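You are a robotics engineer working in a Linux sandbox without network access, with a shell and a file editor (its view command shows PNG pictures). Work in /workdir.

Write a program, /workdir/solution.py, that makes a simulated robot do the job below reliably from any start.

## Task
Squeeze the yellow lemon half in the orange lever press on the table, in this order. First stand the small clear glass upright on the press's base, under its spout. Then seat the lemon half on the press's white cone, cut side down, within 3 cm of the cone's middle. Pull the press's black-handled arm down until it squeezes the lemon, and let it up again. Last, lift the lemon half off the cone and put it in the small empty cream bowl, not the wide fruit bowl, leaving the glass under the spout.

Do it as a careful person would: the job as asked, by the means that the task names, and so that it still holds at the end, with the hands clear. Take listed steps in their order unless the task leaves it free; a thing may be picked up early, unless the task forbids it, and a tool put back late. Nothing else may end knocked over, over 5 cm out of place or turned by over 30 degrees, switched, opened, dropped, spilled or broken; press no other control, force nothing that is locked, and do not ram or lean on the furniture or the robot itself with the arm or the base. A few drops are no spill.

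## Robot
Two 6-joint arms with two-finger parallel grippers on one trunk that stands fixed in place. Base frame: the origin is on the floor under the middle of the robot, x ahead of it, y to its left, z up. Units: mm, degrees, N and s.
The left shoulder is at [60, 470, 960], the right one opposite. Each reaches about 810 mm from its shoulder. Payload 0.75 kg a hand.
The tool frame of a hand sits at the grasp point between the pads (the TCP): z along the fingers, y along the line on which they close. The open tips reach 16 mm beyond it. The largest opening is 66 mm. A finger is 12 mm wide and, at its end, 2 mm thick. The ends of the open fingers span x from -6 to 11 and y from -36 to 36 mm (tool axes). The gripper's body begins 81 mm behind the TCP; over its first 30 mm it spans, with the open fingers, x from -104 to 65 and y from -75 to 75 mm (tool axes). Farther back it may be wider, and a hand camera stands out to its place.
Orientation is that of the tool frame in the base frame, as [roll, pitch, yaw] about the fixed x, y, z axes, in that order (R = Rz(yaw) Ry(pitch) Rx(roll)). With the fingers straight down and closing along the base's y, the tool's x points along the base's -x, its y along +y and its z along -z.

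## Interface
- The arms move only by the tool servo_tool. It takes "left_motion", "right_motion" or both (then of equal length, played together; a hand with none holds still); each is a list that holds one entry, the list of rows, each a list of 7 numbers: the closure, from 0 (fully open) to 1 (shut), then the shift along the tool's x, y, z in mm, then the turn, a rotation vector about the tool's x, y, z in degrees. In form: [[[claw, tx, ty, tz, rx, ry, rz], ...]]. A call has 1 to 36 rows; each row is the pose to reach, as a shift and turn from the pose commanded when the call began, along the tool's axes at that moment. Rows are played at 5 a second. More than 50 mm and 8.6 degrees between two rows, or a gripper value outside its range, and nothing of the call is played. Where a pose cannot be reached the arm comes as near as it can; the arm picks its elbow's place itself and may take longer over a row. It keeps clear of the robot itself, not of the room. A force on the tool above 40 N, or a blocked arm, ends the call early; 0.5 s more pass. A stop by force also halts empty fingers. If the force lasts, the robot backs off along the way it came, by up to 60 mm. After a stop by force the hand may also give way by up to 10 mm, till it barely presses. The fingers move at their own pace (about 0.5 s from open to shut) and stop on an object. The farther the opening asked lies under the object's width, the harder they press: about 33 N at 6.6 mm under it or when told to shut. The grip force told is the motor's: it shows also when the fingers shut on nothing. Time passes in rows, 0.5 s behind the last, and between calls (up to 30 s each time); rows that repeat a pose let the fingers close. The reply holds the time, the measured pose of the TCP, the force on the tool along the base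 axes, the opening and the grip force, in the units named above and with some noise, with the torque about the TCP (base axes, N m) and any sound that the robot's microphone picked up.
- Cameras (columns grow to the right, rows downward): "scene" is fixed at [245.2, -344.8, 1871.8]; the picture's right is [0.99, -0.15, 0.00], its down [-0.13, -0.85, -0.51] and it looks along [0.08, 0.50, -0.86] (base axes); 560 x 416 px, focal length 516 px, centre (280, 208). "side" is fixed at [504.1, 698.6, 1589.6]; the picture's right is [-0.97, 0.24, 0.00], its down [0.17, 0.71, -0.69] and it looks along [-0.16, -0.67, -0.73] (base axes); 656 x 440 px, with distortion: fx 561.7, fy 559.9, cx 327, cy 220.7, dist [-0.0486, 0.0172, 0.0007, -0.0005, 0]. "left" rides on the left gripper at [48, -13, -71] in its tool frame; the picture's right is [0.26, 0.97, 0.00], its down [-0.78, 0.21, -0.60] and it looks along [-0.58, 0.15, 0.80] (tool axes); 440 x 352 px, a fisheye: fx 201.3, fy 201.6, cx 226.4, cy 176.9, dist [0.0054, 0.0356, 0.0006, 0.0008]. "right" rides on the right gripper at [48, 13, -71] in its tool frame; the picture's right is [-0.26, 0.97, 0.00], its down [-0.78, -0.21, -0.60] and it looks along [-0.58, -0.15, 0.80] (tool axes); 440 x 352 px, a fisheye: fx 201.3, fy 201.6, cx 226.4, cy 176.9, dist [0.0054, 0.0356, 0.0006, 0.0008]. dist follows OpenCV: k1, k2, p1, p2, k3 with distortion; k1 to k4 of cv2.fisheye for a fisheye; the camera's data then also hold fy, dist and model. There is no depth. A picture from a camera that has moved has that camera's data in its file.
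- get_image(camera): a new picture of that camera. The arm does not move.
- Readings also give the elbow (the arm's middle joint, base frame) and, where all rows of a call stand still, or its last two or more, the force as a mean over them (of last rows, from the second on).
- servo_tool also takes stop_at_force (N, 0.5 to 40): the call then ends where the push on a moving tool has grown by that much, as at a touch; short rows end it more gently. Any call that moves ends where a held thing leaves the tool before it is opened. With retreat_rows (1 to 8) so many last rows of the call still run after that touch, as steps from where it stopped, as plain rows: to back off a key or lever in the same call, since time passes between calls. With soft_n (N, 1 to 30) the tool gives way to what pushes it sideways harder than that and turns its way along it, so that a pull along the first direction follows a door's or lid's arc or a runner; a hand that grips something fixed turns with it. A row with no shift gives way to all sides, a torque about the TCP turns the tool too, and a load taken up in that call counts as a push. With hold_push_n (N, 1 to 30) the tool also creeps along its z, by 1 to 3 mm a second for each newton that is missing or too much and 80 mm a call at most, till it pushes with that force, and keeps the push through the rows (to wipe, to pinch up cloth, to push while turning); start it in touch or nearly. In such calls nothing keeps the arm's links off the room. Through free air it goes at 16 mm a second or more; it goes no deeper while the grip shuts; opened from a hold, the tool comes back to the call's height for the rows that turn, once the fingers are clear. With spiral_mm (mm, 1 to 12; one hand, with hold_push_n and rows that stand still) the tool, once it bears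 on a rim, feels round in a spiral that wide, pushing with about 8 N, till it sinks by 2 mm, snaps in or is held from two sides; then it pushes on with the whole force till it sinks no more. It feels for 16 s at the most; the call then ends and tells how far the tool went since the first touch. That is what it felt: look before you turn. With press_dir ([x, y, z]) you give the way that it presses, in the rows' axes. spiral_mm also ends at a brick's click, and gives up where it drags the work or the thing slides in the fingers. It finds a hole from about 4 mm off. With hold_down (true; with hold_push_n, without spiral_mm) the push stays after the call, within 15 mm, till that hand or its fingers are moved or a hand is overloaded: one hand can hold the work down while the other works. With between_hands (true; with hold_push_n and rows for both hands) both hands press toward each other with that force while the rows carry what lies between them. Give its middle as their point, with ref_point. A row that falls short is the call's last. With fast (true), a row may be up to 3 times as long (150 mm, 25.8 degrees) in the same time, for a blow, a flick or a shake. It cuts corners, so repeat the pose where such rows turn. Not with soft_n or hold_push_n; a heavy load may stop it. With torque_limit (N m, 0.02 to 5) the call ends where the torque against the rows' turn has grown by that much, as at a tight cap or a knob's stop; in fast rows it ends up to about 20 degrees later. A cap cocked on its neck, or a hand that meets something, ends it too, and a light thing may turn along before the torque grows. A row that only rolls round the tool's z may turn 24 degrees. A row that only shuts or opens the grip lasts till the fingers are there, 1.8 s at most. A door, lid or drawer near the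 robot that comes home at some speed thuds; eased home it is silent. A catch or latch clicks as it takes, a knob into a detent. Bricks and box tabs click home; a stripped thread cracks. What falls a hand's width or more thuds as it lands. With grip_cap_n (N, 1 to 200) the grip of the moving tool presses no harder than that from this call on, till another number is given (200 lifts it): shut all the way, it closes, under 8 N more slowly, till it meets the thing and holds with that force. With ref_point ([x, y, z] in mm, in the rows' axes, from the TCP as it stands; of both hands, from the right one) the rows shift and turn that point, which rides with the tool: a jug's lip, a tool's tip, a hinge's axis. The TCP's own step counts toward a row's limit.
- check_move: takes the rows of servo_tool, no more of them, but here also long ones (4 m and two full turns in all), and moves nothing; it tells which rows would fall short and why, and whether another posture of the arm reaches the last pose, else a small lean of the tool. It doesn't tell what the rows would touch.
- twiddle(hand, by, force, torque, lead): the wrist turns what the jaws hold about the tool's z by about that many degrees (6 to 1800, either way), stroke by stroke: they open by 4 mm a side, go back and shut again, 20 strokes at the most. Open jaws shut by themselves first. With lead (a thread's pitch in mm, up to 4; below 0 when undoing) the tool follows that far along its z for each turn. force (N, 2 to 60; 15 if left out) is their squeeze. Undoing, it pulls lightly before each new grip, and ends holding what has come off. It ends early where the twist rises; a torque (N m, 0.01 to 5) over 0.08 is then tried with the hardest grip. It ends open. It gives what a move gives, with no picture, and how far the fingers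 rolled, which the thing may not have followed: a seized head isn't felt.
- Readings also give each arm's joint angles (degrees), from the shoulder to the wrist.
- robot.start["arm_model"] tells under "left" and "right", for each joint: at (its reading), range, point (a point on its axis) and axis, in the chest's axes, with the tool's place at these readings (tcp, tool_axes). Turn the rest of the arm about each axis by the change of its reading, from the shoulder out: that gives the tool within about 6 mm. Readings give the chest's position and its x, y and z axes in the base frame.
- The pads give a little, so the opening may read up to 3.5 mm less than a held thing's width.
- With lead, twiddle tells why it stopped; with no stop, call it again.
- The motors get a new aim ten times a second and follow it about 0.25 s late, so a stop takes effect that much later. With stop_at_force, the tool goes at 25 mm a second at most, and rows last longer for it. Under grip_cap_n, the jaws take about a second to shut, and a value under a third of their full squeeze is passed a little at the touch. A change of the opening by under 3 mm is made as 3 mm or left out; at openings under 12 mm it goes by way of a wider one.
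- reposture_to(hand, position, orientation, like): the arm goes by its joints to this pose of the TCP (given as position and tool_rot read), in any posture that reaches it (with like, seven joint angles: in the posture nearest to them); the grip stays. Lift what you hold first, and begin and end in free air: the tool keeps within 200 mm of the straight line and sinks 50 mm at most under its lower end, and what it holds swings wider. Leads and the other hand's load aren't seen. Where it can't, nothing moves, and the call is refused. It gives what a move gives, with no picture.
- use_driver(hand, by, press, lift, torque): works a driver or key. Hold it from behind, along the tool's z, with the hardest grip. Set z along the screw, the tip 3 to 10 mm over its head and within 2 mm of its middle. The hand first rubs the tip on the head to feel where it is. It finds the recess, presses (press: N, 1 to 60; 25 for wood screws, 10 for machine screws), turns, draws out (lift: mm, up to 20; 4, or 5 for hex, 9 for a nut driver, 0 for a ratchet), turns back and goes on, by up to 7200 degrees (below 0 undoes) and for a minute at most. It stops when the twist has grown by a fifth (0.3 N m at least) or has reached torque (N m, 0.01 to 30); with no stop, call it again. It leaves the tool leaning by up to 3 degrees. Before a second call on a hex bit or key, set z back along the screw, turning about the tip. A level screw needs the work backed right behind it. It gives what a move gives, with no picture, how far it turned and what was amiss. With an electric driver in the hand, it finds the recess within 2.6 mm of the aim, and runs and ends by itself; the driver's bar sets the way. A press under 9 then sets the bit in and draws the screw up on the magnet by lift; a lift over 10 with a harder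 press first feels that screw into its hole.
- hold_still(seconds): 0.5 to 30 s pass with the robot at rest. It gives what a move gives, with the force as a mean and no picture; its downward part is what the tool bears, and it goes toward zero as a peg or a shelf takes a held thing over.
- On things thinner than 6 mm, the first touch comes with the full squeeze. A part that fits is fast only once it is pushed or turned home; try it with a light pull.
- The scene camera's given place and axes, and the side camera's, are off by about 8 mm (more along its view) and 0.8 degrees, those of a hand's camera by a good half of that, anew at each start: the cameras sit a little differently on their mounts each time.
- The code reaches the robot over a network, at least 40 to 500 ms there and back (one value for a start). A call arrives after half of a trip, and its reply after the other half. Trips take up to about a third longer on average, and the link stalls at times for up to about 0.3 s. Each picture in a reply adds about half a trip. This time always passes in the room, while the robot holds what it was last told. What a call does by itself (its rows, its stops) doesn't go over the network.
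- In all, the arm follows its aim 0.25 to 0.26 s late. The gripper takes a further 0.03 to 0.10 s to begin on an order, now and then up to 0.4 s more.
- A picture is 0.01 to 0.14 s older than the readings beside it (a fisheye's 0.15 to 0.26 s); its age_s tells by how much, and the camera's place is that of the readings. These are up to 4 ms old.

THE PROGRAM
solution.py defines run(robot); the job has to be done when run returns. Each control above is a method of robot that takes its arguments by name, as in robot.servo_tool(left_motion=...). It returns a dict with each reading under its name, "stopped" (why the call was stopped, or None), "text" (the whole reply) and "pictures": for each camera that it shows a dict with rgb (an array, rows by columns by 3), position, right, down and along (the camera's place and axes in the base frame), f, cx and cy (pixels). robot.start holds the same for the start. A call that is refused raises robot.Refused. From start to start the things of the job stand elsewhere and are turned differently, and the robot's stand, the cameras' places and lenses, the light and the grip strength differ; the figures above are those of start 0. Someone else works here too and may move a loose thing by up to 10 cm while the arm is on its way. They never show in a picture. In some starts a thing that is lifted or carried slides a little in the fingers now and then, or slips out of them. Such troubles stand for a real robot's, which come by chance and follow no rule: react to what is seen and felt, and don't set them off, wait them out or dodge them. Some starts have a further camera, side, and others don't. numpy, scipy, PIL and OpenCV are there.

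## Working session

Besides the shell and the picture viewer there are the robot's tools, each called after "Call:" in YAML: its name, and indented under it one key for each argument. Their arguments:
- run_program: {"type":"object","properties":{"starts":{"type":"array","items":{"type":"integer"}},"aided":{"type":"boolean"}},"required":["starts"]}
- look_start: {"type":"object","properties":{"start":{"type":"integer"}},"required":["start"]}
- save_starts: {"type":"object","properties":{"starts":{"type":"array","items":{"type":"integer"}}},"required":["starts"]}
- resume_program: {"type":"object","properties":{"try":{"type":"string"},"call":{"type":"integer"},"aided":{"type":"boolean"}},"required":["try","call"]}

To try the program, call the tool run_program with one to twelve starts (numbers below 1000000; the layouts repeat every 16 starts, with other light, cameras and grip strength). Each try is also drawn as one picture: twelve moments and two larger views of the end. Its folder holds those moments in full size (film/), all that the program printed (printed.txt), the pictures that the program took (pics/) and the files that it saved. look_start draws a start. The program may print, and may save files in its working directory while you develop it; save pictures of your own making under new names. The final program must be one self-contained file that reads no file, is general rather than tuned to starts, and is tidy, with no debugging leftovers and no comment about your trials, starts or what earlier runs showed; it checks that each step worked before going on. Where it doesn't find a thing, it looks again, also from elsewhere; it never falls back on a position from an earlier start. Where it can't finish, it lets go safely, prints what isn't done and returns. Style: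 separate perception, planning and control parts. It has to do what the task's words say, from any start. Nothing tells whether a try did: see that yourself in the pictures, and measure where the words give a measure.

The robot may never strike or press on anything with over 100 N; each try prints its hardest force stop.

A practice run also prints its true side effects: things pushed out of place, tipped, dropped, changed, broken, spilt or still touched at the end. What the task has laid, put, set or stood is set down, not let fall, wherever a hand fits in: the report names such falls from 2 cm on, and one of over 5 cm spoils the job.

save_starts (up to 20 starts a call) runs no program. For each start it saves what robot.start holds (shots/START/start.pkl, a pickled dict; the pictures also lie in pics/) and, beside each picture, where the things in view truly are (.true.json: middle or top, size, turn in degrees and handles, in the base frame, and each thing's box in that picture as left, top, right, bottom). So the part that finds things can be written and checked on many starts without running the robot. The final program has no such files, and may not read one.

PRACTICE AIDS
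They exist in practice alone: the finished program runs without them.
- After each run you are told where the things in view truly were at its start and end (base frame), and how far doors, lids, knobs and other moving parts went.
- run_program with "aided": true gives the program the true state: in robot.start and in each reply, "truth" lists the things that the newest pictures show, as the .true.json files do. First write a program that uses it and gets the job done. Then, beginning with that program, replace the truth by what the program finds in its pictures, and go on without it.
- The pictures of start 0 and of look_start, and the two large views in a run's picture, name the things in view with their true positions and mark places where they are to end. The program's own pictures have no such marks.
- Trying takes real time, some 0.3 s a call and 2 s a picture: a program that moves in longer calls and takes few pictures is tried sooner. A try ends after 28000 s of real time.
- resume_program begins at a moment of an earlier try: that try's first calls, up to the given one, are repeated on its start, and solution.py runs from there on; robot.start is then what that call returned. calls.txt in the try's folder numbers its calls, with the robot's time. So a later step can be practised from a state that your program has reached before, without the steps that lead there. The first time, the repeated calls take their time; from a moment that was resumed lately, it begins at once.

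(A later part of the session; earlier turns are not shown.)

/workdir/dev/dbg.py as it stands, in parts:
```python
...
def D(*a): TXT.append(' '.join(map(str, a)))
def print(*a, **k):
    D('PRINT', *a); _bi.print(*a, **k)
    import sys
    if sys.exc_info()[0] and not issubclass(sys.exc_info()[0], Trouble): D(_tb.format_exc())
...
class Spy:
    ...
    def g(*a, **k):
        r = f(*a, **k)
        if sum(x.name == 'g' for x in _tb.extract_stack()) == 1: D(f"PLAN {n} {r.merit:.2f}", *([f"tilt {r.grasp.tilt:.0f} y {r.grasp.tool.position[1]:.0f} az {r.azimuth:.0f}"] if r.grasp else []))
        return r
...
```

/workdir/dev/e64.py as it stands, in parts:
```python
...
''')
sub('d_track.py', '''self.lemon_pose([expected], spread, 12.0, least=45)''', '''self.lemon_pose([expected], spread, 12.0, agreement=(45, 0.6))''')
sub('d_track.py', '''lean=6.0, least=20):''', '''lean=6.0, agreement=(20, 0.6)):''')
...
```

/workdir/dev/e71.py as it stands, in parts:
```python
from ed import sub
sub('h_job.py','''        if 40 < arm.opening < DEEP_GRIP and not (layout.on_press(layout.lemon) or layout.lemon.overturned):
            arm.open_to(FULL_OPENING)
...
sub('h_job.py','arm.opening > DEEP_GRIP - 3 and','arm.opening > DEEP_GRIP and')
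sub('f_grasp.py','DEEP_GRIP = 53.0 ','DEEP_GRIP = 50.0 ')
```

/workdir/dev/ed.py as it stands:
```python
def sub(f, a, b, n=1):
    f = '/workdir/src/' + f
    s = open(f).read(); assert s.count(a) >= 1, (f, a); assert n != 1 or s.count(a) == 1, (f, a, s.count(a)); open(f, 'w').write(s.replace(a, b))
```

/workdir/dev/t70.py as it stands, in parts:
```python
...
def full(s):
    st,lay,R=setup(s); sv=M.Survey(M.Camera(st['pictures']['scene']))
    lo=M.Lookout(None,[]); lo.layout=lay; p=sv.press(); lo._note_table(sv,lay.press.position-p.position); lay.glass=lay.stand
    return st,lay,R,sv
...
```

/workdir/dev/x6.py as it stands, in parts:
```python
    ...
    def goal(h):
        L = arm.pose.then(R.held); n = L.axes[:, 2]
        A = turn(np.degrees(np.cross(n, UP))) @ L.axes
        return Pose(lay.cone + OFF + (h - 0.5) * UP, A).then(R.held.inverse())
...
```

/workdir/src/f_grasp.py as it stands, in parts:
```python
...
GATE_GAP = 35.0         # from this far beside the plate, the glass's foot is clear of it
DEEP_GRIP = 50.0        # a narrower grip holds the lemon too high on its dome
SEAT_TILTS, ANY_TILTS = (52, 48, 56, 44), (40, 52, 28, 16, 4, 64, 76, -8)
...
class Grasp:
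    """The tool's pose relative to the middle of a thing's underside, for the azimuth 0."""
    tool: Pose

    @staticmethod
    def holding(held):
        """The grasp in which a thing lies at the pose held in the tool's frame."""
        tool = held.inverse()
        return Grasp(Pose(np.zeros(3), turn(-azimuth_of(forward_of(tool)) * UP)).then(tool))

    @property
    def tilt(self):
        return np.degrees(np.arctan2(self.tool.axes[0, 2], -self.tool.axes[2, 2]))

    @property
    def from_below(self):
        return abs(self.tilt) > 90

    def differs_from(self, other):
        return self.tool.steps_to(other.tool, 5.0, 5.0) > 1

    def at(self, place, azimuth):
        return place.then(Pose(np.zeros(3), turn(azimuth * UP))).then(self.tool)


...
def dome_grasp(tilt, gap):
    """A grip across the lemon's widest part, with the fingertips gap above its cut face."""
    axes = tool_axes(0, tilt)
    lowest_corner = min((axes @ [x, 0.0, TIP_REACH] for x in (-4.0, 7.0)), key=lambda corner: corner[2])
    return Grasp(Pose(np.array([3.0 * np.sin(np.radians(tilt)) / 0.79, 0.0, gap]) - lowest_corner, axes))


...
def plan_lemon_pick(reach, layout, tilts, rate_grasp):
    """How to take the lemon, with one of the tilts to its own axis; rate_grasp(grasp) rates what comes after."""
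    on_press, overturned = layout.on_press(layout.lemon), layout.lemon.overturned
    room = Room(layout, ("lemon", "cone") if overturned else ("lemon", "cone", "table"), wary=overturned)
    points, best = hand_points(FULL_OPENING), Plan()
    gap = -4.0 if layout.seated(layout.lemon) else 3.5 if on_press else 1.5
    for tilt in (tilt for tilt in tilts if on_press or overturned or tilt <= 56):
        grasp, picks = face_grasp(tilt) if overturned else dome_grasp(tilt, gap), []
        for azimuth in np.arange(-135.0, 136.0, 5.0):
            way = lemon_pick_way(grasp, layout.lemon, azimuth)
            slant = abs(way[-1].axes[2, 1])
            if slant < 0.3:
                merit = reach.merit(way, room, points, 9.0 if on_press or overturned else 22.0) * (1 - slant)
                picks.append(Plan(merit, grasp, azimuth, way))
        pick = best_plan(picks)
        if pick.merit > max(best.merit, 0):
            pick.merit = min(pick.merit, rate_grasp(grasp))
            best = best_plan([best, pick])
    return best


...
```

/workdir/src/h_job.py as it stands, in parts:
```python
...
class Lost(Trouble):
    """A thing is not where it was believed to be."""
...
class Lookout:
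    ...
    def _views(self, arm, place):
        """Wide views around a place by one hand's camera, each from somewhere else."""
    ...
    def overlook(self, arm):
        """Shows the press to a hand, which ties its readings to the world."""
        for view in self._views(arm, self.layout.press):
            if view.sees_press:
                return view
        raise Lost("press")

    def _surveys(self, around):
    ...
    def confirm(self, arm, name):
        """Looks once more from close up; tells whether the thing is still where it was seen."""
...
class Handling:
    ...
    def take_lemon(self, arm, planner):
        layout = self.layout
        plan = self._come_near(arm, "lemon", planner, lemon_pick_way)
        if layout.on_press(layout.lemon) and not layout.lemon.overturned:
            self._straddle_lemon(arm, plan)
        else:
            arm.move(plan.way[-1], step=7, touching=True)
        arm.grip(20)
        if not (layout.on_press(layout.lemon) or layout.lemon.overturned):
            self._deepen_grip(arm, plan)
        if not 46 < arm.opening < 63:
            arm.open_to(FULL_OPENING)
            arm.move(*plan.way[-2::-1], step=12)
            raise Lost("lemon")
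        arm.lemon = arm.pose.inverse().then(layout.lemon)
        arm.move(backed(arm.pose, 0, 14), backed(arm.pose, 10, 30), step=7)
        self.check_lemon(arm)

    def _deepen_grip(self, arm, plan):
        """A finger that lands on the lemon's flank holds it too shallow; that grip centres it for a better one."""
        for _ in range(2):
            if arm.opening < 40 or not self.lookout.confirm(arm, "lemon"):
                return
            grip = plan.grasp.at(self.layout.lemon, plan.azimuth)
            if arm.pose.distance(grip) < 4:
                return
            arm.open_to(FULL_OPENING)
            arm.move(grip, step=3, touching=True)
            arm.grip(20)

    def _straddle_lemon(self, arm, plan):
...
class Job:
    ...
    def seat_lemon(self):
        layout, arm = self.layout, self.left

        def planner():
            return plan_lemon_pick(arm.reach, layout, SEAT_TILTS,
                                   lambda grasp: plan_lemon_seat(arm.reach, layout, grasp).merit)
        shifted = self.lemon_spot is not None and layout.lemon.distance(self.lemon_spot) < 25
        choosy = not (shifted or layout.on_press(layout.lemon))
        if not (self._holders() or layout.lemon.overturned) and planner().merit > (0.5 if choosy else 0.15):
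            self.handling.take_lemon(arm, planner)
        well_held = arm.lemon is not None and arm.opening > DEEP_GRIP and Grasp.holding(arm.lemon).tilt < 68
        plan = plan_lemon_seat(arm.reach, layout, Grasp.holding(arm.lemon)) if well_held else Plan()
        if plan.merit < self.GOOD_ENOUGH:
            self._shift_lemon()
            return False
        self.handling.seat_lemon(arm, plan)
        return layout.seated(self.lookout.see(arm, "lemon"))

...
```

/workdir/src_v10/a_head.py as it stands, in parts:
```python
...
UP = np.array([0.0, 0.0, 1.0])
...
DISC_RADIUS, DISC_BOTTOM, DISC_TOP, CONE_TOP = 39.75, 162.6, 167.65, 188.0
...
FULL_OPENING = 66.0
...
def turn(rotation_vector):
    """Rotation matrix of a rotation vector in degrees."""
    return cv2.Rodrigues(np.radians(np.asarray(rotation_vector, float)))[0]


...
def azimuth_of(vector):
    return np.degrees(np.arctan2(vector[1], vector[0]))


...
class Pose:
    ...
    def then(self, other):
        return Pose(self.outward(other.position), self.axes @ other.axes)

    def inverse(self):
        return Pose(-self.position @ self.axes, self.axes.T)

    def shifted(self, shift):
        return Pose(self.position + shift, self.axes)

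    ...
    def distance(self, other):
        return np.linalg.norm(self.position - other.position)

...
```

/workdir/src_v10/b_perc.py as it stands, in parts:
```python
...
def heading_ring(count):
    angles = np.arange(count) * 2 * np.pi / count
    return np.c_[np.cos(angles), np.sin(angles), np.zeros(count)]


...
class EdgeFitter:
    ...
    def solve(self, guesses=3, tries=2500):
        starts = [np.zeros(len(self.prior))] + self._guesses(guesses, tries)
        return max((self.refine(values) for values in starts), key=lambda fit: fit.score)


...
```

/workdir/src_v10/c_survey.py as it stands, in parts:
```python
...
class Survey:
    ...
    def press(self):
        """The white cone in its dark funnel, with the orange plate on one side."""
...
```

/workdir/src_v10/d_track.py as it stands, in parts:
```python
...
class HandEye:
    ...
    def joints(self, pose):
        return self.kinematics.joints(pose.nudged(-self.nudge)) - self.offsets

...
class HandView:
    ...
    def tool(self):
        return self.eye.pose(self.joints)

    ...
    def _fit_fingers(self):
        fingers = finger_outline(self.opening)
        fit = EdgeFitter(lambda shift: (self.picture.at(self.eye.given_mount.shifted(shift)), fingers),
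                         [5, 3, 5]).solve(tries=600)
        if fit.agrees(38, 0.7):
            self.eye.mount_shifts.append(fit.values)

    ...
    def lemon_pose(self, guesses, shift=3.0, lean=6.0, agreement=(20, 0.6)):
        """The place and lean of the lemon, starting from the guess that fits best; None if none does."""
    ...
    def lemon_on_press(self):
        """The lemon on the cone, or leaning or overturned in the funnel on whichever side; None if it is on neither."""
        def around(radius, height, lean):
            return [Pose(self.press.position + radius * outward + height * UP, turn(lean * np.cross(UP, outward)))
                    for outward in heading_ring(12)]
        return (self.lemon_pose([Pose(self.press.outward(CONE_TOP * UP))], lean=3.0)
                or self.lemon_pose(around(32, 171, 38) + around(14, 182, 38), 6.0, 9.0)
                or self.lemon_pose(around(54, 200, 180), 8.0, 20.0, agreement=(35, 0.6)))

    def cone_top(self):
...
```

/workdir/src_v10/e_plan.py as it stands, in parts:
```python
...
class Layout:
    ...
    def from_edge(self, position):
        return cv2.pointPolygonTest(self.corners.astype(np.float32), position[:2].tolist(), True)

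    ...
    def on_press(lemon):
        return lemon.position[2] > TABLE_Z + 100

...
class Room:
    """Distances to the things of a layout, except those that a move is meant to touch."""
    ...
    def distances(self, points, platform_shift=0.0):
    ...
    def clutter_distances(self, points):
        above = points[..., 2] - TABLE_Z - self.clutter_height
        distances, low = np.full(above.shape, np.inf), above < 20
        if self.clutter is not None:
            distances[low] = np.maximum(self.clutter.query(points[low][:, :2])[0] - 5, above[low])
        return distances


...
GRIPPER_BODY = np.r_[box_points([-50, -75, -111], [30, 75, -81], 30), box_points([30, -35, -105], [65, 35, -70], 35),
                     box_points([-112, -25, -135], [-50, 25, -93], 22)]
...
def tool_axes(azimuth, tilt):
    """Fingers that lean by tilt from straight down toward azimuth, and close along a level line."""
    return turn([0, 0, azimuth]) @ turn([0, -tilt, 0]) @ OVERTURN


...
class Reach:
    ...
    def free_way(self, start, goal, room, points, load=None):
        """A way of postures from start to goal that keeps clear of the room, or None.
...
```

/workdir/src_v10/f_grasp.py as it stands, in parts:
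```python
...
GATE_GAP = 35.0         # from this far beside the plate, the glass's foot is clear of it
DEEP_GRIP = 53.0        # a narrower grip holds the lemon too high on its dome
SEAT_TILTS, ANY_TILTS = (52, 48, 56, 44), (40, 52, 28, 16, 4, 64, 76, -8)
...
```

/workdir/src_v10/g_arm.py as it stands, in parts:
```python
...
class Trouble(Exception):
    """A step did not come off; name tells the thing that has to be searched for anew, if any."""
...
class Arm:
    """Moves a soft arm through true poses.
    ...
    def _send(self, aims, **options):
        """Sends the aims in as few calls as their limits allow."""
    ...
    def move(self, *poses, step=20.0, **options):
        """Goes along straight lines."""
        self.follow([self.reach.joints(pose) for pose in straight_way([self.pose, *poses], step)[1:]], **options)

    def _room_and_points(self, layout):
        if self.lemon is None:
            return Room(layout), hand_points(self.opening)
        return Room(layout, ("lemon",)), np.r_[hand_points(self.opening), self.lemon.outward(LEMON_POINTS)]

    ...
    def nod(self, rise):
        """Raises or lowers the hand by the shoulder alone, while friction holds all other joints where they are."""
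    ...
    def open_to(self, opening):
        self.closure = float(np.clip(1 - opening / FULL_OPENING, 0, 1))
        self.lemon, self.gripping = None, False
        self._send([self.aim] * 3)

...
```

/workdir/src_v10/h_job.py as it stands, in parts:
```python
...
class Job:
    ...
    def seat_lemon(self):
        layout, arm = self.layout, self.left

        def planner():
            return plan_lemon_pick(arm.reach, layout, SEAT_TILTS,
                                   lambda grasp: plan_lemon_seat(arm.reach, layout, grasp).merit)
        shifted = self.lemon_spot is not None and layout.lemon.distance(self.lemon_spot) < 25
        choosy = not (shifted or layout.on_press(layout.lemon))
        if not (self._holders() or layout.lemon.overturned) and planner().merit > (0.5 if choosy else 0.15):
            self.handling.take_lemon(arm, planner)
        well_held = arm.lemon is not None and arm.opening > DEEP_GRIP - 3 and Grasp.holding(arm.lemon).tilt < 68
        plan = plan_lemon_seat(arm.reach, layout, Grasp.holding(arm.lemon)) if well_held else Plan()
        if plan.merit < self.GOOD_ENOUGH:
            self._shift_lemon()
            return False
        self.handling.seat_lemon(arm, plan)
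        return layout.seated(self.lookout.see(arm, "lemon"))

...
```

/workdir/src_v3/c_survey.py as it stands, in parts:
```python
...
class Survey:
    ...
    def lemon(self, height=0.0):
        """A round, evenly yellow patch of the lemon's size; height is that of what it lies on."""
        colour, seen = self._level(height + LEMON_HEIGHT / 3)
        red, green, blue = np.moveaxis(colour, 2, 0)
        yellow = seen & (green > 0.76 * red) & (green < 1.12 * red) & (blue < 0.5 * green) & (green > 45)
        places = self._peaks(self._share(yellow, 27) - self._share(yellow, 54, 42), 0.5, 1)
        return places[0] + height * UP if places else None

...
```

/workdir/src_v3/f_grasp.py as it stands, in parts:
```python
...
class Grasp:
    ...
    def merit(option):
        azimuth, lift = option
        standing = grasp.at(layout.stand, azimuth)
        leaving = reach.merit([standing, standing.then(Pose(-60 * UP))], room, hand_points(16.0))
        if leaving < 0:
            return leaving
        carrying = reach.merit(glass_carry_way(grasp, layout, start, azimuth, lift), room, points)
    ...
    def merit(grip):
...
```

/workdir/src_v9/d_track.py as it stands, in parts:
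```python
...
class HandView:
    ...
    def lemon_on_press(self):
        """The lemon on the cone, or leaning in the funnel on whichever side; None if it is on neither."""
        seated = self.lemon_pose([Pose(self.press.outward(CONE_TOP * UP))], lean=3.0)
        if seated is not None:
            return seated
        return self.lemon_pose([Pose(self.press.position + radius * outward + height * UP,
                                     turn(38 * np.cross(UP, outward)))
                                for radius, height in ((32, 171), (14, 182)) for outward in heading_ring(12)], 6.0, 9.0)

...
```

```bash
cd /workdir/dev; cat > e72.py <<'EOF'
from ed import sub
sub('d_track.py','''                         [5, 3, 5]).solve(tries=600)''','''                         [7, 6, 7]).solve(guesses=6, tries=3000)''')
sub('d_track.py','''        """The lemon on the cone, or leaning or overturned in the funnel on whichever side; None if it is on neither."""
        def around(radius, height, lean):
            return [Pose(self.press.position + radius * outward + height * UP, turn(lean * np.cross(UP, outward)))
                    for outward in heading_ring(12)]
        return (self.lemon_pose([Pose(self.press.outward(CONE_TOP * UP))], lean=3.0)
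                or self.lemon_pose(around(32, 171, 38) + around(14, 182, 38), 6.0, 9.0)
                or self.lemon_pose(around(54, 200, 180), 8.0, 20.0, agreement=(35, 0.6)))
''','''        """The lemon on the cone, or leaning in the funnel on whichever side; None if it is on neither."""
        leaning = [Pose(self.press.position + radius * outward + height * UP, turn(38 * np.cross(UP, outward)))
                   for radius, height in ((32, 171), (14, 182)) for outward in heading_ring(12)]
        return (self.lemon_pose([Pose(self.press.outward(CONE_TOP * UP))], lean=3.0)
                or self.lemon_pose(leaning, 6.0, 9.0))
''')
sub('h_job.py','''        if not (layout.on_press(layout.lemon) or layout.lemon.overturned):
            self._deepen_grip(arm, plan)
''','''        if not (layout.on_press(layout.lemon) or layout.lemon.overturned):
            self._deepen_grip(arm, plan.way[-1])
''')
sub('h_job.py','''    def _deepen_grip(self, arm, plan):
        """A finger that lands on the lemon's flank holds it too shallow; that grip centres it for a better one."""
        for _ in range(2):
            if arm.opening < 40 or not self.lookout.confirm(arm, "lemon"):
                return
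            grip = plan.grasp.at(self.layout.lemon, plan.azimuth)
            if arm.pose.distance(grip) < 4:
                return
            arm.open_to(FULL_OPENING)
            arm.move(grip, step=3, touching=True)
            arm.grip(20)
''','''    @staticmethod
    def _deepen_grip(arm, goal):
        """A finger that lands on the lemon's flank holds it too high; that grip centres it for a better one."""
        if arm.opening > 40 and (arm.opening < DEEP_GRIP or arm.pose.position[2] > goal.position[2] + 3):
            arm.open_to(FULL_OPENING)
            arm.nod(-5)
            arm.grip(20)
''')
sub('h_job.py','arm.opening > DEEP_GRIP and','arm.opening > DEEP_GRIP - 3 and')
sub('f_grasp.py','DEEP_GRIP = 50.0 ','DEEP_GRIP = 53.0 ')
sub('h_job.py','''        """Shows the press to a hand, which ties its readings to the world."""
        for view in self._views(arm, self.layout.press):
            if view.sees_press:
                return view
        raise Lost("press")
''','''        """Shows the press to a hand, which ties its readings to the world; its fingers tell how its camera sits."""
        seen = None
        for view in self._views(arm, self.layout.press):
            seen = view if view.sees_press else seen
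            if seen is not None and arm.eye.mount_shifts:
                break
        if seen is None:
            raise Lost("press")
        return seen
''')
sub('f_grasp.py','''                merit = reach.merit(way, room, points, 9.0 if on_press or overturned else 22.0) * (1 - slant)
''','''                merit = reach.merit(way, room, points, 9.0 if on_press or overturned else 22.0) * (1 - slant)
                if overturned:
                    merit *= np.interp(room.clutter_distances(way[-1].outward(GRIPPER_BODY)).min(), [-5, 12], [0.2, 1])
''')
EOF
python3 e72.py; diff <(sed -n '/def lemon_on_press/,/def cone_top/p' ../src_v9/d_track.py) <(sed -n '/def lemon_on_press/,/def cone_top/p' ../src/d_track.py)
cat > sab.py <<'EOF'
# development only: drops the lemon once before and once after the squeeze, to practise the recovery
_travel = Arm.travel; _DROPS = []
def _sab_pose(self, layout, phase):
    rng = np.random.default_rng(int(abs(layout.press.position[0] * 1000)) % 100000 + phase)
    spots = [s for s in layout.free_spots if Room(layout, ('table', 'lemon')).distances(s.position[None] + 15 * UP)[0] > 45 and np.linalg.norm((s.position - self.kinematics.shoulder)[:2]) < 650 and layout.from_edge(s.position) > 65]
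    spots.sort(key=lambda s: s.distance(layout.stand)); room, points = self._room_and_points(layout)
    for k in rng.permutation(min(len(spots), 25)):
        for _ in range(12):
            axes = tool_axes(azimuth_of(spots[k].position - self.kinematics.shoulder) + rng.uniform(-50, 50), rng.uniform(70, 90)) @ turn([0, 0, rng.choice([-1, 1]) * rng.uniform(130, 180)])
            pose = Pose(spots[k].position + rng.uniform(100, 140) * UP, axes)
            if pose.then(self.lemon).lean > 112 and self.reach.merit([pose], room, points) > 0.6 and self.reach.free_way(self.joints, pose, room, points, self.lemon.position) is not None: return pose
def _travel2(self, goal, layout):
    import traceback
    phase = any(f.name == 'bowl_lemon' for f in traceback.extract_stack())
    if self.lemon is not None and phase not in _DROPS:
        _DROPS.append(phase); pose = _sab_pose(self, layout, phase)
        if pose is not None:
            D('SABOTAGE', pose.position); _travel(self, pose, layout)
            self.closure = 0.0; self._send([self.aim] * 4); self.closure = 1.0; self._send([self.aim] * 4)
            raise Trouble('sabotage')
    _travel(self, goal, layout)
Arm.travel = _travel2
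EOF
cat > t81.py <<'EOF'
from t70 import *
exec(compile(open('sab.py').read(),'sab','exec'),M.__dict__)
class Rb: pass
for s in range(16):
    st,lay,R,sv=full(s); rb=Rb(); rb.start=st; a=M.Arm(rb,'left'); g=M.dome_grasp(48,1.5); a.lemon=g.tool.inverse(); a.opening=57; o=[]
    for phase,place in ((False,lay.lemon),(True,lay.cone)):
        p=M.plan_lemon_pick(a.reach,M.replace(lay,lemon=place),(48,),lambda _:1.0)
        if p.merit<0: o.append('-'); continue
        a.joints=a.reach.joints(p.way[-1].shifted(30*M.UP)); q=M._sab_pose(a,lay,phase); o.append(q and q.position)
    print(s,o,flush=True)
EOF
cd ..; ./mk.sh dev/sab.py; python3 dev/lint.py; cd dev; OMP_NUM_THREADS=1 python3 t81.py
```

```text
3,8c3,6
<         seated = self.lemon_pose([Pose(self.press.outward(CONE_TOP * UP))], lean=3.0)
<         if seated is not None:
<             return seated
<         return self.lemon_pose([Pose(self.press.position + radius * outward + height * UP,
<                                      turn(38 * np.cross(UP, outward)))
<                                 for radius, height in ((32, 171), (14, 182)) for outward in heading_ring(12)], 6.0, 9.0)
---
>         leaning = [Pose(self.press.position + radius * outward + height * UP, turn(38 * np.cross(UP, outward)))
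>                    for radius, height in ((32, 171), (14, 182)) for outward in heading_ring(12)]
>         return (self.lemon_pose([Pose(self.press.outward(CONE_TOP * UP))], lean=3.0)
>                 or self.lemon_pose(leaning, 6.0, 9.0))
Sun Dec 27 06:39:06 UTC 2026
unused ['_', 'run']
0 ['-', array([300., 237., 872.])]
1 [array([424.,  33., 864.]), array([400.,   9., 874.])]
2 [array([546., 272., 856.]), array([378.,  56., 875.])]
3 [array([397.,  -8., 876.]), array([541., 304., 866.])]
4 [array([463., 400., 861.]), array([463., 400., 881.])]
5 [array([411., -20., 864.]), array([339., 220., 882.])]
6 [array([336., 406., 865.]), array([528., 214., 878.])]
7 ['-', array([449., 521., 885.])]
8 [array([433.,  20., 864.]), array([337., 284., 873.])]
9 [array([414., -29., 864.]), array([366., -29., 874.])]
10 [array([449., -26., 876.]), array([377.,  94., 858.])]
11 [array([352., 249., 856.]), array([328., -39., 882.])]
12 [array([324.,  39., 869.]), array([444., 231., 874.])]
13 [array([414.,  26., 864.]), array([342., 266., 873.])]
14 [array([373., 260., 849.]), array([349., 260., 876.])]
15 [array([359.,  37., 881.]), array([479.,  13., 879.])]
```

```bash
cd /workdir && ls && cat mk.sh && wc -l src/*.py && python3 dev/lint.py
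```

```text
__pycache__
dev
mk.sh
pics
runs
shots
solution.py
solution_v9_clean.py
src
src_v10
src_v3
src_v4
src_v5
src_v6
src_v7
src_v8
src_v9
start0
tools_sum.py
v
#!/bin/sh
cd /workdir; if [ "$1" = clean ]; then cat src/*.py > solution.py; else cat src/*.py "$@" dev/dbg.py > solution.py; fi; python3 -m py_compile solution.py && python3 -m pyflakes solution.py 2>/dev/null; date
   176 src/a_head.py
   345 src/b_perc.py
   154 src/c_survey.py
   185 src/d_track.py
   244 src/e_plan.py
   306 src/f_grasp.py
   162 src/g_arm.py
   616 src/h_job.py
  2188 total
unused ['_', 'run']
```

```bash
cd /workdir && cat src/h_job.py
```

```text
# ======================================================================================
# Control: finding things and handling them
# ======================================================================================

class Lost(Trouble):
    """A thing is not where it was believed to be."""

    def __init__(self, name):
        super().__init__(f"the {name} is not where it was", name)


class Lookout:
    """Keeps the layout up to date, and looks again from elsewhere for what is missing."""

    def __init__(self, robot, arms):
        self.robot, self.arms = robot, arms
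        self.layout = None
        self.misses = []        # (name, place) where a hand looked in vain
        self.confirmed = set()  # the things that a hand has seen from near by

    def _fixed_surveys(self):
        for name in ("scene", "side"):
            if name in self.robot.start["pictures"]:
                yield Survey(Camera(self.robot.get_image(camera=name)["pictures"][name]))

    def _surveys_from_home(self):
        for arm, azimuth in zip(self.arms, (-45, 45)):
            arm.move(Pose(arm.home.position, tool_axes(azimuth, 10)))
            yield Survey(Camera(self.robot.get_image(camera=arm.side)["pictures"][arm.side]))

    def find_press(self):
        for survey in itertools.chain(self._fixed_surveys(), self._surveys_from_home()):
            press = survey.press()
            if press is not None:
                places = {name: next(iter(survey.candidates(name)), None) for name in HandView.SHAPES}
                self.layout = Layout(press, **places)
                self._note_table(survey, np.zeros(3))
                return
        raise Trouble("the press was not found")

    def _note_table(self, survey, shift):
        clutter = survey.clutter() + shift
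        to_camera = unit(survey.camera.pose.position - clutter)
        sight = clutter[:, None] + np.arange(0, 560, 14.0)[:, None] * to_camera[:, None]
        unknown = Room(self.layout, ("table", "platform")).distances(sight).min(1) > 14
        self.layout.clutter = clutter[unknown, :2]
        self.layout.free_spots = [spot.shifted(shift) for spot in survey.free_spots()]
        self.layout.corners = survey.corners + shift[:2]

    def park(self, arm):
        if arm.read.distance(arm.home) > 30:
            arm.travel(arm.eye.pose(arm.kinematics.joints(arm.home)), self.layout)

    def make_room(self, arm):
        for other in self.arms:
            if other is not arm:
                self.park(other)

    def _views(self, arm, place):
        """Wide views around a place by one hand's camera, each from somewhere else."""
        self.make_room(arm)
        for swing in (0, -25, 25):
            pose = overlook_pose(arm.reach, place.position, swing)
            if arm.kinematics.margin(arm.reach.joints(pose)) > 0:
                arm.travel(pose, self.layout)
                yield arm.look(self.layout)

    def overlook(self, arm):
        """Shows the press to a hand, which ties its readings to the world; its fingers tell how its camera sits."""
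        seen = None
        for view in self._views(arm, self.layout.press):
            seen = view if view.sees_press else seen
            if seen is not None and arm.eye.mount_shifts:
                break
        if seen is None:
            raise Lost("press")
        return seen

    def _surveys(self, around):
        """Ever new views of the table, each with the shift from its own frame to the world."""
        layout, holders = self.layout, [arm for arm in self.arms if arm.lemon is not None]
        for arm in self.arms:
            if arm not in holders:
                self.park(arm)
        for survey in self._fixed_surveys():
            press = survey.press()
            agrees = press is not None and press.distance(layout.press) < 55
            yield survey, layout.press.position - press.position if agrees else np.zeros(3)
        for arm in holders or sorted(self.arms, key=lambda arm: abs(arm.home.position[1] - around.position[1])):
            if arm.eye.fixed_at is None:
                self.overlook(arm)
            for view in self._views(arm, around):
                yield Survey(view.camera), np.zeros(3)

    def _find_press_again(self):
        for arm in self.arms:
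            self.park(arm)
        for survey in self._fixed_surveys():
            press = survey.press()
            if press is not None:
                self.layout.press = press
                for arm in self.arms:
                    arm.eye.forget()
                return
        raise Trouble("the press was not found")

    def _find_on_press(self, name):
        """The glass on the plate, or the lemon on the cone or in the funnel; None if it is not there."""
        layout = self.layout
        for view in self._views(self.arms[0], layout.press if name == "lemon" else layout.stand):
            found = view.lemon_on_press() if name == "lemon" else view.locate(name, layout.stand, 18.0, strict=True)
            if view.sees_press and (found is not None or name == "lemon"):
                return found
        return None

    def find_again(self, name):
        """Searches for a thing anew; places where a hand has already looked for it in vain come last."""
        layout, doubtful, widest = self.layout, [], None
        last = getattr(layout, name)
        if name == "press":
            self._find_press_again()
            return
        if name == "lemon":
            layout.lemon = None
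        if name == "lemon" or name == "glass" and last is not None and last.distance(layout.stand) < 120:
            found = self._find_on_press(name)
            if found is not None:
                setattr(layout, name, found)
                return
        for survey, shift in self._surveys(last or layout.stand):
            widest = widest or (survey, shift)
            for place in (candidate.shifted(shift) for candidate in survey.candidates(name)):
                if name == "lemon" or name not in self.confirmed or place.distance(last) < 160:
                    misses = sum(missed == name and place.distance(spot) < 25 for missed, spot in self.misses)
                    doubtful.append((misses, len(doubtful), place))
                    if not misses:
                        setattr(layout, name, layout.supported(place))
                        self._note_table(*widest)
                        return
        if not doubtful:
            raise Trouble(f"the {name} was not found")
        setattr(layout, name, layout.supported(min(doubtful)[2]))

    def see(self, arm, name):
        """Finds a thing with a hand's camera from near by, if need be with a second look from higher up."""
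        layout, place, here = self.layout, getattr(self.layout, name), arm.pose

        def look():
            view = arm.look(layout)
            if name == "lemon" and layout.on_press(place):
                return view.lemon_on_press()
            return view.search(name, layout.supported(place))
        seen, higher = look(), backed(here, 25, 45)
        if seen is None and arm.can_move(higher, layout):
            arm.move(higher)
            seen = look()
            arm.move(here)
        if seen is None:
            self.misses.append((name, place))
            raise Lost(name)
        setattr(layout, name, seen)
        self.confirmed.add(name)
        return seen

    def confirm(self, arm, name):
        """Looks once more from close up; tells whether the thing is still where it was seen."""
        layout, view = self.layout, arm.look(self.layout)
        place = getattr(layout, name)
        if name == "lemon" and (layout.on_press(place) or place.overturned):
            seen = view.lemon_pose([place], 2.5, 0.5 if place.overturned else 3.0)
        else:
            seen = view.locate(name, place, 4.0)
        if seen is None or seen.distance(place) > 10:
            return False
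        setattr(layout, name, seen)
        return True


class Handling:
    """Takes hold of the glass, the lemon and the lever, and lets go of them."""

    def __init__(self, lookout):
        self.lookout, self.layout = lookout, lookout.layout

    def _come_near(self, arm, name, planner, way_of, opening=FULL_OPENING):
        """Goes to the last stop before a thing, unless it is moved meanwhile; gives the plan from there on."""
        self.lookout.make_room(arm)
        if arm.eye.fixed_at is None:
            self.lookout.overlook(arm)
        plan, planned_for = planner(), getattr(self.layout, name)
        if plan.merit < 0:
            raise Trouble(f"the {arm.side} hand cannot get at the {name}", name)
        arm.travel(plan.way[0], self.layout)
        seen = self.lookout.see(arm, name)
        way, room = way_of(plan.grasp, seen, plan.azimuth), Room(self.layout, (name, "cone", "table"))
        before, now = (arm.reach.merit(poses, room, hand_points(opening)) for poses in (plan.way, way))
        if seen.distance(planned_for) < (24 if now > 0.75 * before else 5) and abs(seen.lean - planned_for.lean) < 10:
            if opening < FULL_OPENING:
                arm.open_to(opening)
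            arm.move(way[1], step=14)
            if self._still_there(arm, name, way):
                return replace(plan, way=way_of(plan.grasp, getattr(self.layout, name), plan.azimuth))
        raise Trouble(f"the {name} lies otherwise than planned")

    def _still_there(self, arm, name, way):
        """At the second pose of a way, whether the thing has stayed; in doubt the hand steps back to look."""
        place = getattr(self.layout, name)
        if self.lookout.confirm(arm, name):
            return True
        arm.move(way[0], step=14)
        if self.lookout.see(arm, name).distance(place) > 5:
            return False
        arm.move(way[1], step=14)
        return True

    def carry_glass(self, arm, goal):
        layout = self.layout
        pick = self._come_near(arm, "glass", lambda: plan_glass_pick(arm.reach, layout, goal), glass_pick_way,
                               PINCH_OPENING)
        carry = plan_glass_carry(arm.reach, layout, goal, pick.grasp, pick.way[-1])
        if carry.merit < 0:
            raise Trouble("the glass cannot be carried from where it stands")
        try:
            arm.move(pick.way[-1], step=9, touching=True)
            arm.grip(25)
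            self._feel_glass(arm)
            for pose, step in zip(carry.way, (8, 12, 8, 10)):
                if arm.pose.steps_to(pose, 3.0, 3.0) > 1:
                    arm.move(pose, step=step)
                    self._feel_glass(arm)
                    arm.look(layout)
        finally:
            self._stand_glass(arm, pick.grasp)
        arm.move(backed(arm.pose, 40, 25))
        self.lookout.see(arm, "glass")

    @staticmethod
    def _feel_glass(arm):
        if not 1.5 < arm.opening < 14:
            raise Lost("glass")

    def _stand_glass(self, arm, grasp):
        """Stands the glass on what is under it, and draws the hand out."""
        glass = arm.pose.then(grasp.tool.inverse())
        if arm.gripping:
            self.layout.glass = self.layout.supported(glass)
            if arm.opening > 1.5:
                arm.move(arm.pose.shifted((self.layout.glass.position[2] - glass.position[2] - 1) * UP),
                         step=3, touching=True)
                arm.relax()
            arm.open_to(17)
        arm.move(arm.pose.drawn_back(60), step=10)
        arm.open_to(FULL_OPENING)

    def take_lemon(self, arm, planner):
        layout = self.layout
        plan = self._come_near(arm, "lemon", planner, lemon_pick_way)
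        if layout.on_press(layout.lemon) and not layout.lemon.overturned:
            self._straddle_lemon(arm, plan)
        else:
            arm.move(plan.way[-1], step=7, touching=True)
        arm.grip(20)
        if not (layout.on_press(layout.lemon) or layout.lemon.overturned):
            self._deepen_grip(arm, plan.way[-1])
        if not 46 < arm.opening < 63:
            arm.open_to(FULL_OPENING)
            arm.move(*plan.way[-2::-1], step=12)
            raise Lost("lemon")
        arm.lemon = arm.pose.inverse().then(layout.lemon)
        arm.move(backed(arm.pose, 0, 14), backed(arm.pose, 10, 30), step=7)
        self.check_lemon(arm)

    @staticmethod
    def _deepen_grip(arm, goal):
        """A finger that lands on the lemon's flank holds it too high; that grip centres it for a better one."""
        if arm.opening > 40 and (arm.opening < DEEP_GRIP or arm.pose.position[2] > goal.position[2] + 3):
            arm.open_to(FULL_OPENING)
            arm.nod(-5)
            arm.grip(20)

    def _straddle_lemon(self, arm, plan):
        """Brings the fingers down on both sides of the lemon on the press, where a brush would topple it."""
        for _ in range(5):
            arm.ease_to(lemon_pick_way(plan.grasp, self.layout.lemon, plan.azimuth)[-2])
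            if not self.lookout.confirm(arm, "lemon"):
                raise Lost("lemon")
            miss = plan.grasp.at(self.layout.lemon, plan.azimuth).position - arm.pose.position
            if abs(miss @ arm.pose.axes[:, 1]) < 0.9 and abs(miss @ forward_of(arm.pose)) < 2.5:
                break
        arm.nod(miss[2])

    def check_lemon(self, arm):
        """Makes sure that the hand still holds the lemon, and sees how it lies in the fingers."""
        if arm.opening < 40:
            raise Lost("lemon")
        view = arm.look(self.layout)
        held = [view.tool.then(arm.lemon)]
        seen = view.lemon_pose(held) or view.lemon_pose(held, 7.0, 15.0, agreement=(20, 0.5))
        if seen is not None:
            arm.lemon = view.tool.inverse().then(seen)
        return view, seen

    def seat_lemon(self, arm, plan):
        """Sets the held lemon on the cone and lets go."""
        arm.travel(plan.way[0], self.layout)
        if not self.check_lemon(arm)[0].sees_press:
            self.lookout.overlook(arm)
            arm.travel(plan.way[0], self.layout)
        arm.move(self._level_over(arm, plan, self.layout.cone.position + 14 * UP), step=12)
        self._balance_lemon(arm, plan)
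        arm.relax()
        arm.open_to(FULL_OPENING)
        self.layout.lemon = self.layout.cone
        arm.nod(16)
        arm.move(backed(arm.pose, 70, 30), step=12)

    @staticmethod
    def _level_over(arm, plan, place):
        """The tool's pose that holds the lemon level with its cut face at place.

        Only the grasp that was planned for is known to keep the gripper off the lever.
        """
        if Grasp.holding(arm.lemon).differs_from(plan.grasp):
            raise Trouble("the lemon has slid in the fingers")
        lemon = arm.pose.then(arm.lemon)
        return Pose(place, turn_onto(lemon.axes[:, 2]).T @ lemon.axes).then(arm.lemon.inverse())

    def _balance_lemon(self, arm, plan):
        """The cone's top is a few millimetres wide, so the lemon has to touch it level and right over its middle."""
        touching = False
        for attempt in range(22):
            view, lemon = self.check_lemon(arm)
            cone = view.cone_top()
            if lemon is None or cone is None:
                arm.ease_to(self._level_over(arm, plan, self.layout.cone.position + 8 * UP))
                touching = False
                continue
            miss = np.linalg.norm((lemon.outward(LEMON_MIDDLE) - cone)[:2])
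            gap = (lemon.position - cone) @ lemon.axes[:, 2]
            slack = 1 + attempt / 20 + 0.5 * touching
            if miss > 0.6 * slack or lemon.lean > 1.2 * slack or gap > 7:
                arm.ease_to(self._level_over(arm, plan, cone + 3 * UP))
                touching = False
            elif touching and gap < 1.2:
                return
            else:
                arm.nod(-max(gap, 0) - 0.8)
                touching = True
        raise Trouble("the lemon could not be centred on the cone")

    def lay_lemon(self, arm, spot=None):
        """Lays the held lemon on a spot of the table or, without one, in the bowl."""
        layout = self.layout
        for _ in range(4):
            goal, grasp = spot or layout.bowl, Grasp.holding(arm.lemon)
            plan = plan_lemon_lay(arm.reach, layout, goal, grasp)
            if plan.merit < 0:
                raise Trouble("the lemon cannot be laid down as it is held", None if spot else "bowl")
            arm.travel(plan.way[0], layout)
            self.check_lemon(arm)
            moved = spot is None and self.lookout.see(arm, "bowl").distance(goal) > 24
            if moved or Grasp.holding(arm.lemon).differs_from(grasp):
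                continue
            way = lemon_lay_way(plan.grasp, spot or layout.bowl, plan.azimuth, spot is None)
            arm.move(way[1], step=14)
            if spot is not None or self._still_there(arm, "bowl", way):
                break
        else:
            raise Lost("bowl")
        way = lemon_lay_way(plan.grasp, spot or layout.bowl, plan.azimuth, spot is None)
        arm.move(way[2], step=7, touching=True)
        if spot is not None and Grasp.holding(arm.lemon).from_below:
            arm.grip(4)
            arm.move(*tipping_way(way[2]), step=3, touching=True)
        arm.relax()
        layout.lemon = spot or layout.bowl.shifted(BOWL_FLOOR * UP)
        arm.open_to(FULL_OPENING)
        arm.move(way[1], way[0], step=12)

    def pull_lever(self, arm):
        """Squeezes the seated lemon, and tells whether the lever came to bear on it."""
        layout = self.layout
        self.lookout.make_room(arm)
        plan = plan_lever(arm.reach, layout)
        if plan.merit < 0:
            raise Trouble("the lever is out of reach")
        arm.travel(plan.way[0], layout)
        if not layout.seated(self.lookout.see(arm, "lemon")):
            return False
        try:
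            arm.move(plan.way[1], step=12)
            arm.look(layout)
            arm.grip(15)
            if not 10 < arm.opening < 30:
                raise Trouble("the hand missed the handle")
            return self._stroke(arm, layout.lever(LEVER_REST).inverse().then(arm.pose))
        finally:
            arm.open_to(FULL_OPENING)
            arm.move(arm.pose.drawn_back(65), step=14)

    def _stroke(self, arm, grip):
        """Pulls until the lever stays behind its aim, but briefly: under it the lemon creeps off the cone."""
        def lean():
            x, _, z = self.layout.lever(0).inward(arm.pose.then(grip.inverse()).outward(HANDLE_AT * UP))
            return np.degrees(np.arctan2(-x, z))

        def swing(start, end, step):
            leans = np.linspace(start, end, int(abs(end - start) / step) + 2)[1:]
            arm.follow([arm.reach.joints(self.layout.lever(value).then(grip)) for value in leans], touching=True)
        aim = LEVER_ON_LEMON - 7
        try:
            swing(LEVER_REST, aim, 4.0)
            free_lag = np.clip(aim - lean(), -1, 2)
            while aim - lean() < free_lag + 2.6 and aim < LEVER_ON_LEMON + 14:
                swing(aim, aim + 2, 1.5)
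                aim += 2
            return abs(lean() - LEVER_ON_LEMON) < 8
        finally:
            reached = max(lean(), LEVER_REST + 7)
            swing(reached, reached - 7, 1.2)
            swing(reached - 7, LEVER_REST - 0.5, 4.0)


# ======================================================================================
# Control: the job
# ======================================================================================

class Job:
    """Each step tries once and tells whether it is done; persist repeats it."""

    TRIES = 20
    GOOD_ENOUGH = 0.4
    UNDER_SPOUT = 22.0      # how far the glass's middle may lie from under the spout

    def __init__(self, robot):
        self.robot = robot
        self.left, self.right = self.arms = Arm(robot, "left"), Arm(robot, "right")
        self.lookout = Lookout(robot, self.arms)
        self.layout = self.handling = None
        self.lemon_spot = None      # where the lemon was last laid to be taken better
        self.lost = set()           # the things that have to be searched for

    def look_around(self):
        if self.layout is None:
            self.lookout.find_press()
            self.layout, self.handling = self.lookout.layout, Handling(self.lookout)
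        view = self.lookout.overlook(self.left)
        for name in HandView.SHAPES:
            place = getattr(self.layout, name)
            if place is None:
                raise Lost(name)
            setattr(self.layout, name, view.locate(name, place, 10.0) or place)
        return True

    def stand_glass(self):
        layout = self.layout
        self.handling.carry_glass(*self._route_for_glass())
        return layout.glass.distance(layout.stand) < self.UNDER_SPOUT - 4

    def _route_for_glass(self):
        """Which arm takes the glass, and whether straight to the spout or first to where the left one gets at it."""
        layout, routes = self.layout, []
        stopovers = (spot for spot in spots_by_liking(layout, layout.free_spots)[:12:2]
                     if plan_glass_pick(self.left.reach, replace(layout, glass=spot), layout.stand).merit > 0.5)
        for goal in itertools.chain([layout.stand], itertools.islice(stopovers, 2)):
            for arm in self.arms:
                routes.append((plan_glass_pick(arm.reach, layout, goal).merit, -len(routes), arm, goal))
                if routes[-1][0] > self.GOOD_ENOUGH:
                    return arm, goal
        return max(routes)[2:]

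    def keep_glass_under_spout(self):
        self.lookout.find_again("glass")
        if self.layout.glass.distance(self.layout.stand) > self.UNDER_SPOUT:
            self.persist(self.stand_glass)
        return True

    def seat_lemon(self):
        layout, arm = self.layout, self.left

        def planner():
            return plan_lemon_pick(arm.reach, layout, SEAT_TILTS,
                                   lambda grasp: plan_lemon_seat(arm.reach, layout, grasp).merit)
        shifted = self.lemon_spot is not None and layout.lemon.distance(self.lemon_spot) < 25
        choosy = not (shifted or layout.on_press(layout.lemon))
        if not (self._holders() or layout.lemon.overturned) and planner().merit > (0.5 if choosy else 0.15):
            self.handling.take_lemon(arm, planner)
        well_held = arm.lemon is not None and arm.opening > DEEP_GRIP - 3 and Grasp.holding(arm.lemon).tilt < 68
        plan = plan_lemon_seat(arm.reach, layout, Grasp.holding(arm.lemon)) if well_held else Plan()
        if plan.merit < self.GOOD_ENOUGH:
            self._shift_lemon()
            return False
        self.handling.seat_lemon(arm, plan)
        return layout.seated(self.lookout.see(arm, "lemon"))

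    def _holders(self):
        return [arm for arm in self.arms if arm.lemon is not None]

    def _spot_for(self, arm):
        """Where this hand is to lay the lemon: to turn it over, or else for the left hand to take it well."""
        overturned = self.layout.lemon.overturned if arm.lemon is None else Grasp.holding(arm.lemon).from_below
        return spot_for_righting(arm.reach, self.layout) if overturned else spot_for_lemon(self.left.reach, self.layout)

    def _shift_lemon(self):
        """Lays the lemon, cut side down, on a free spot."""
        best = -np.inf, None, None
        for arm in self._holders() or self.arms:
            spot = self._spot_for(arm)
            if spot is not None:
                merit = 1.0 if arm.lemon is not None else self._planner_for_laying(arm, spot)().merit
                best = max(best, (merit, arm, spot), key=lambda entry: entry[0])
            if best[0] > 0.6:
                break
        _, arm, spot = best
        if spot is None:
            raise Trouble("there is no free spot for the lemon", "lemon")
        if arm.lemon is None:
            self.handling.take_lemon(arm, self._planner_for_laying(arm, spot))
        self.lemon_spot = None if Grasp.holding(arm.lemon).from_below else spot
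        self.handling.lay_lemon(arm, spot)
        self.lookout.see(arm, "lemon")

    def _planner_for_laying(self, arm, spot=None):
        layout = self.layout
        tilts = FLIP_TILTS if layout.lemon.overturned else ANY_TILTS
        return lambda: plan_lemon_pick(arm.reach, layout, tilts, lambda grasp: plan_lemon_lay(
            arm.reach, layout, spot or layout.bowl, grasp).merit)

    def squeeze_lemon(self):
        if not self.layout.seated(self.layout.lemon):
            self.persist(self.seat_lemon)
        self.keep_glass_under_spout()
        squeezed = self.handling.pull_lever(self.left)
        self.layout.lemon = self.left.look(self.layout).lemon_on_press() or self.layout.lemon
        return squeezed

    def bowl_lemon(self):
        layout, arm = self.layout, self.left
        if arm.lemon is None and layout.in_bowl(layout.lemon):
            return True
        if not self._holders() and self._planner_for_laying(arm)().merit > 0.15:
            self.handling.take_lemon(arm, self._planner_for_laying(arm))
        if arm.lemon is None or plan_lemon_lay(arm.reach, layout, layout.bowl, Grasp.holding(arm.lemon)).merit < 0:
            self._shift_lemon()
            return False
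        self.handling.lay_lemon(arm)
        lemons = Survey(arm.look(layout).camera).lemons(BOWL_FLOOR)
        if not any(map(layout.in_bowl, lemons)):
            self.lookout.find_again("lemon")
        return layout.in_bowl(layout.lemon)

    def persist(self, step):
        """Repeats a step until it is done, and searches for whatever gets lost meanwhile."""
        reason = None
        for _ in range(self.TRIES):
            try:
                if reason is not None:
                    self._recover()
                if step():
                    return
                reason = "it did not come off"
            except (Trouble, self.robot.Refused) as trouble:
                reason = str(trouble)
                print(f"{step.__name__}: {reason}")
                self.lost.add(getattr(trouble, "name", None))
        raise Trouble(reason)

    def _free_hands(self):
        """Opens each hand that holds nothing, and notes if the lemon has slipped out of one."""
        for arm in self.arms:
            if arm.lemon is not None:
                arm.grip(20)
                if arm.opening < 40:
                    arm.lemon = None
                    self.lost.add("lemon")
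                else:
                    self.lost.discard("lemon")
            if arm.lemon is None and arm.closure > 0:
                arm.open_to(FULL_OPENING)

    def _recover(self):
        """Frees the hands after a try that failed, and searches for what has been lost."""
        self._free_hands()
        for name in ("press", *HandView.SHAPES):
            if self.layout is not None and (name in self.lost or getattr(self.layout, name) is None):
                self.lookout.find_again(name)
                self.lost.discard(name)

    def finish(self):
        """Lays down whatever is still held, and takes both hands clear."""
        self._free_hands()
        for arm in self.arms:
            if arm.lemon is not None:
                self.handling.lay_lemon(arm, self._spot_for(arm))
            self.lookout.park(arm)


def run(robot):
    job = Job(robot)
    steps = [("find the things", job.look_around),
             ("stand the glass under the spout", job.stand_glass),
             ("seat the lemon half on the cone", job.seat_lemon),
             ("squeeze the lemon half", job.squeeze_lemon),
             ("put the lemon half in the small bowl", job.bowl_lemon),
             ("leave the glass under the spout", job.keep_glass_under_spout)]
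    try:
        while steps:
            job.persist(steps[0][1])
            steps.pop(0)
    except Exception as trouble:        # whatever went wrong, the hands still have to let go
        print(f"Not done: {'; '.join(name for name, _ in steps)} ({trouble}).")
    try:
        if job.layout is not None:
            job.finish()
    except (Trouble, robot.Refused) as trouble:
        print(f"Not done: taking the hands clear ({trouble}).")
```

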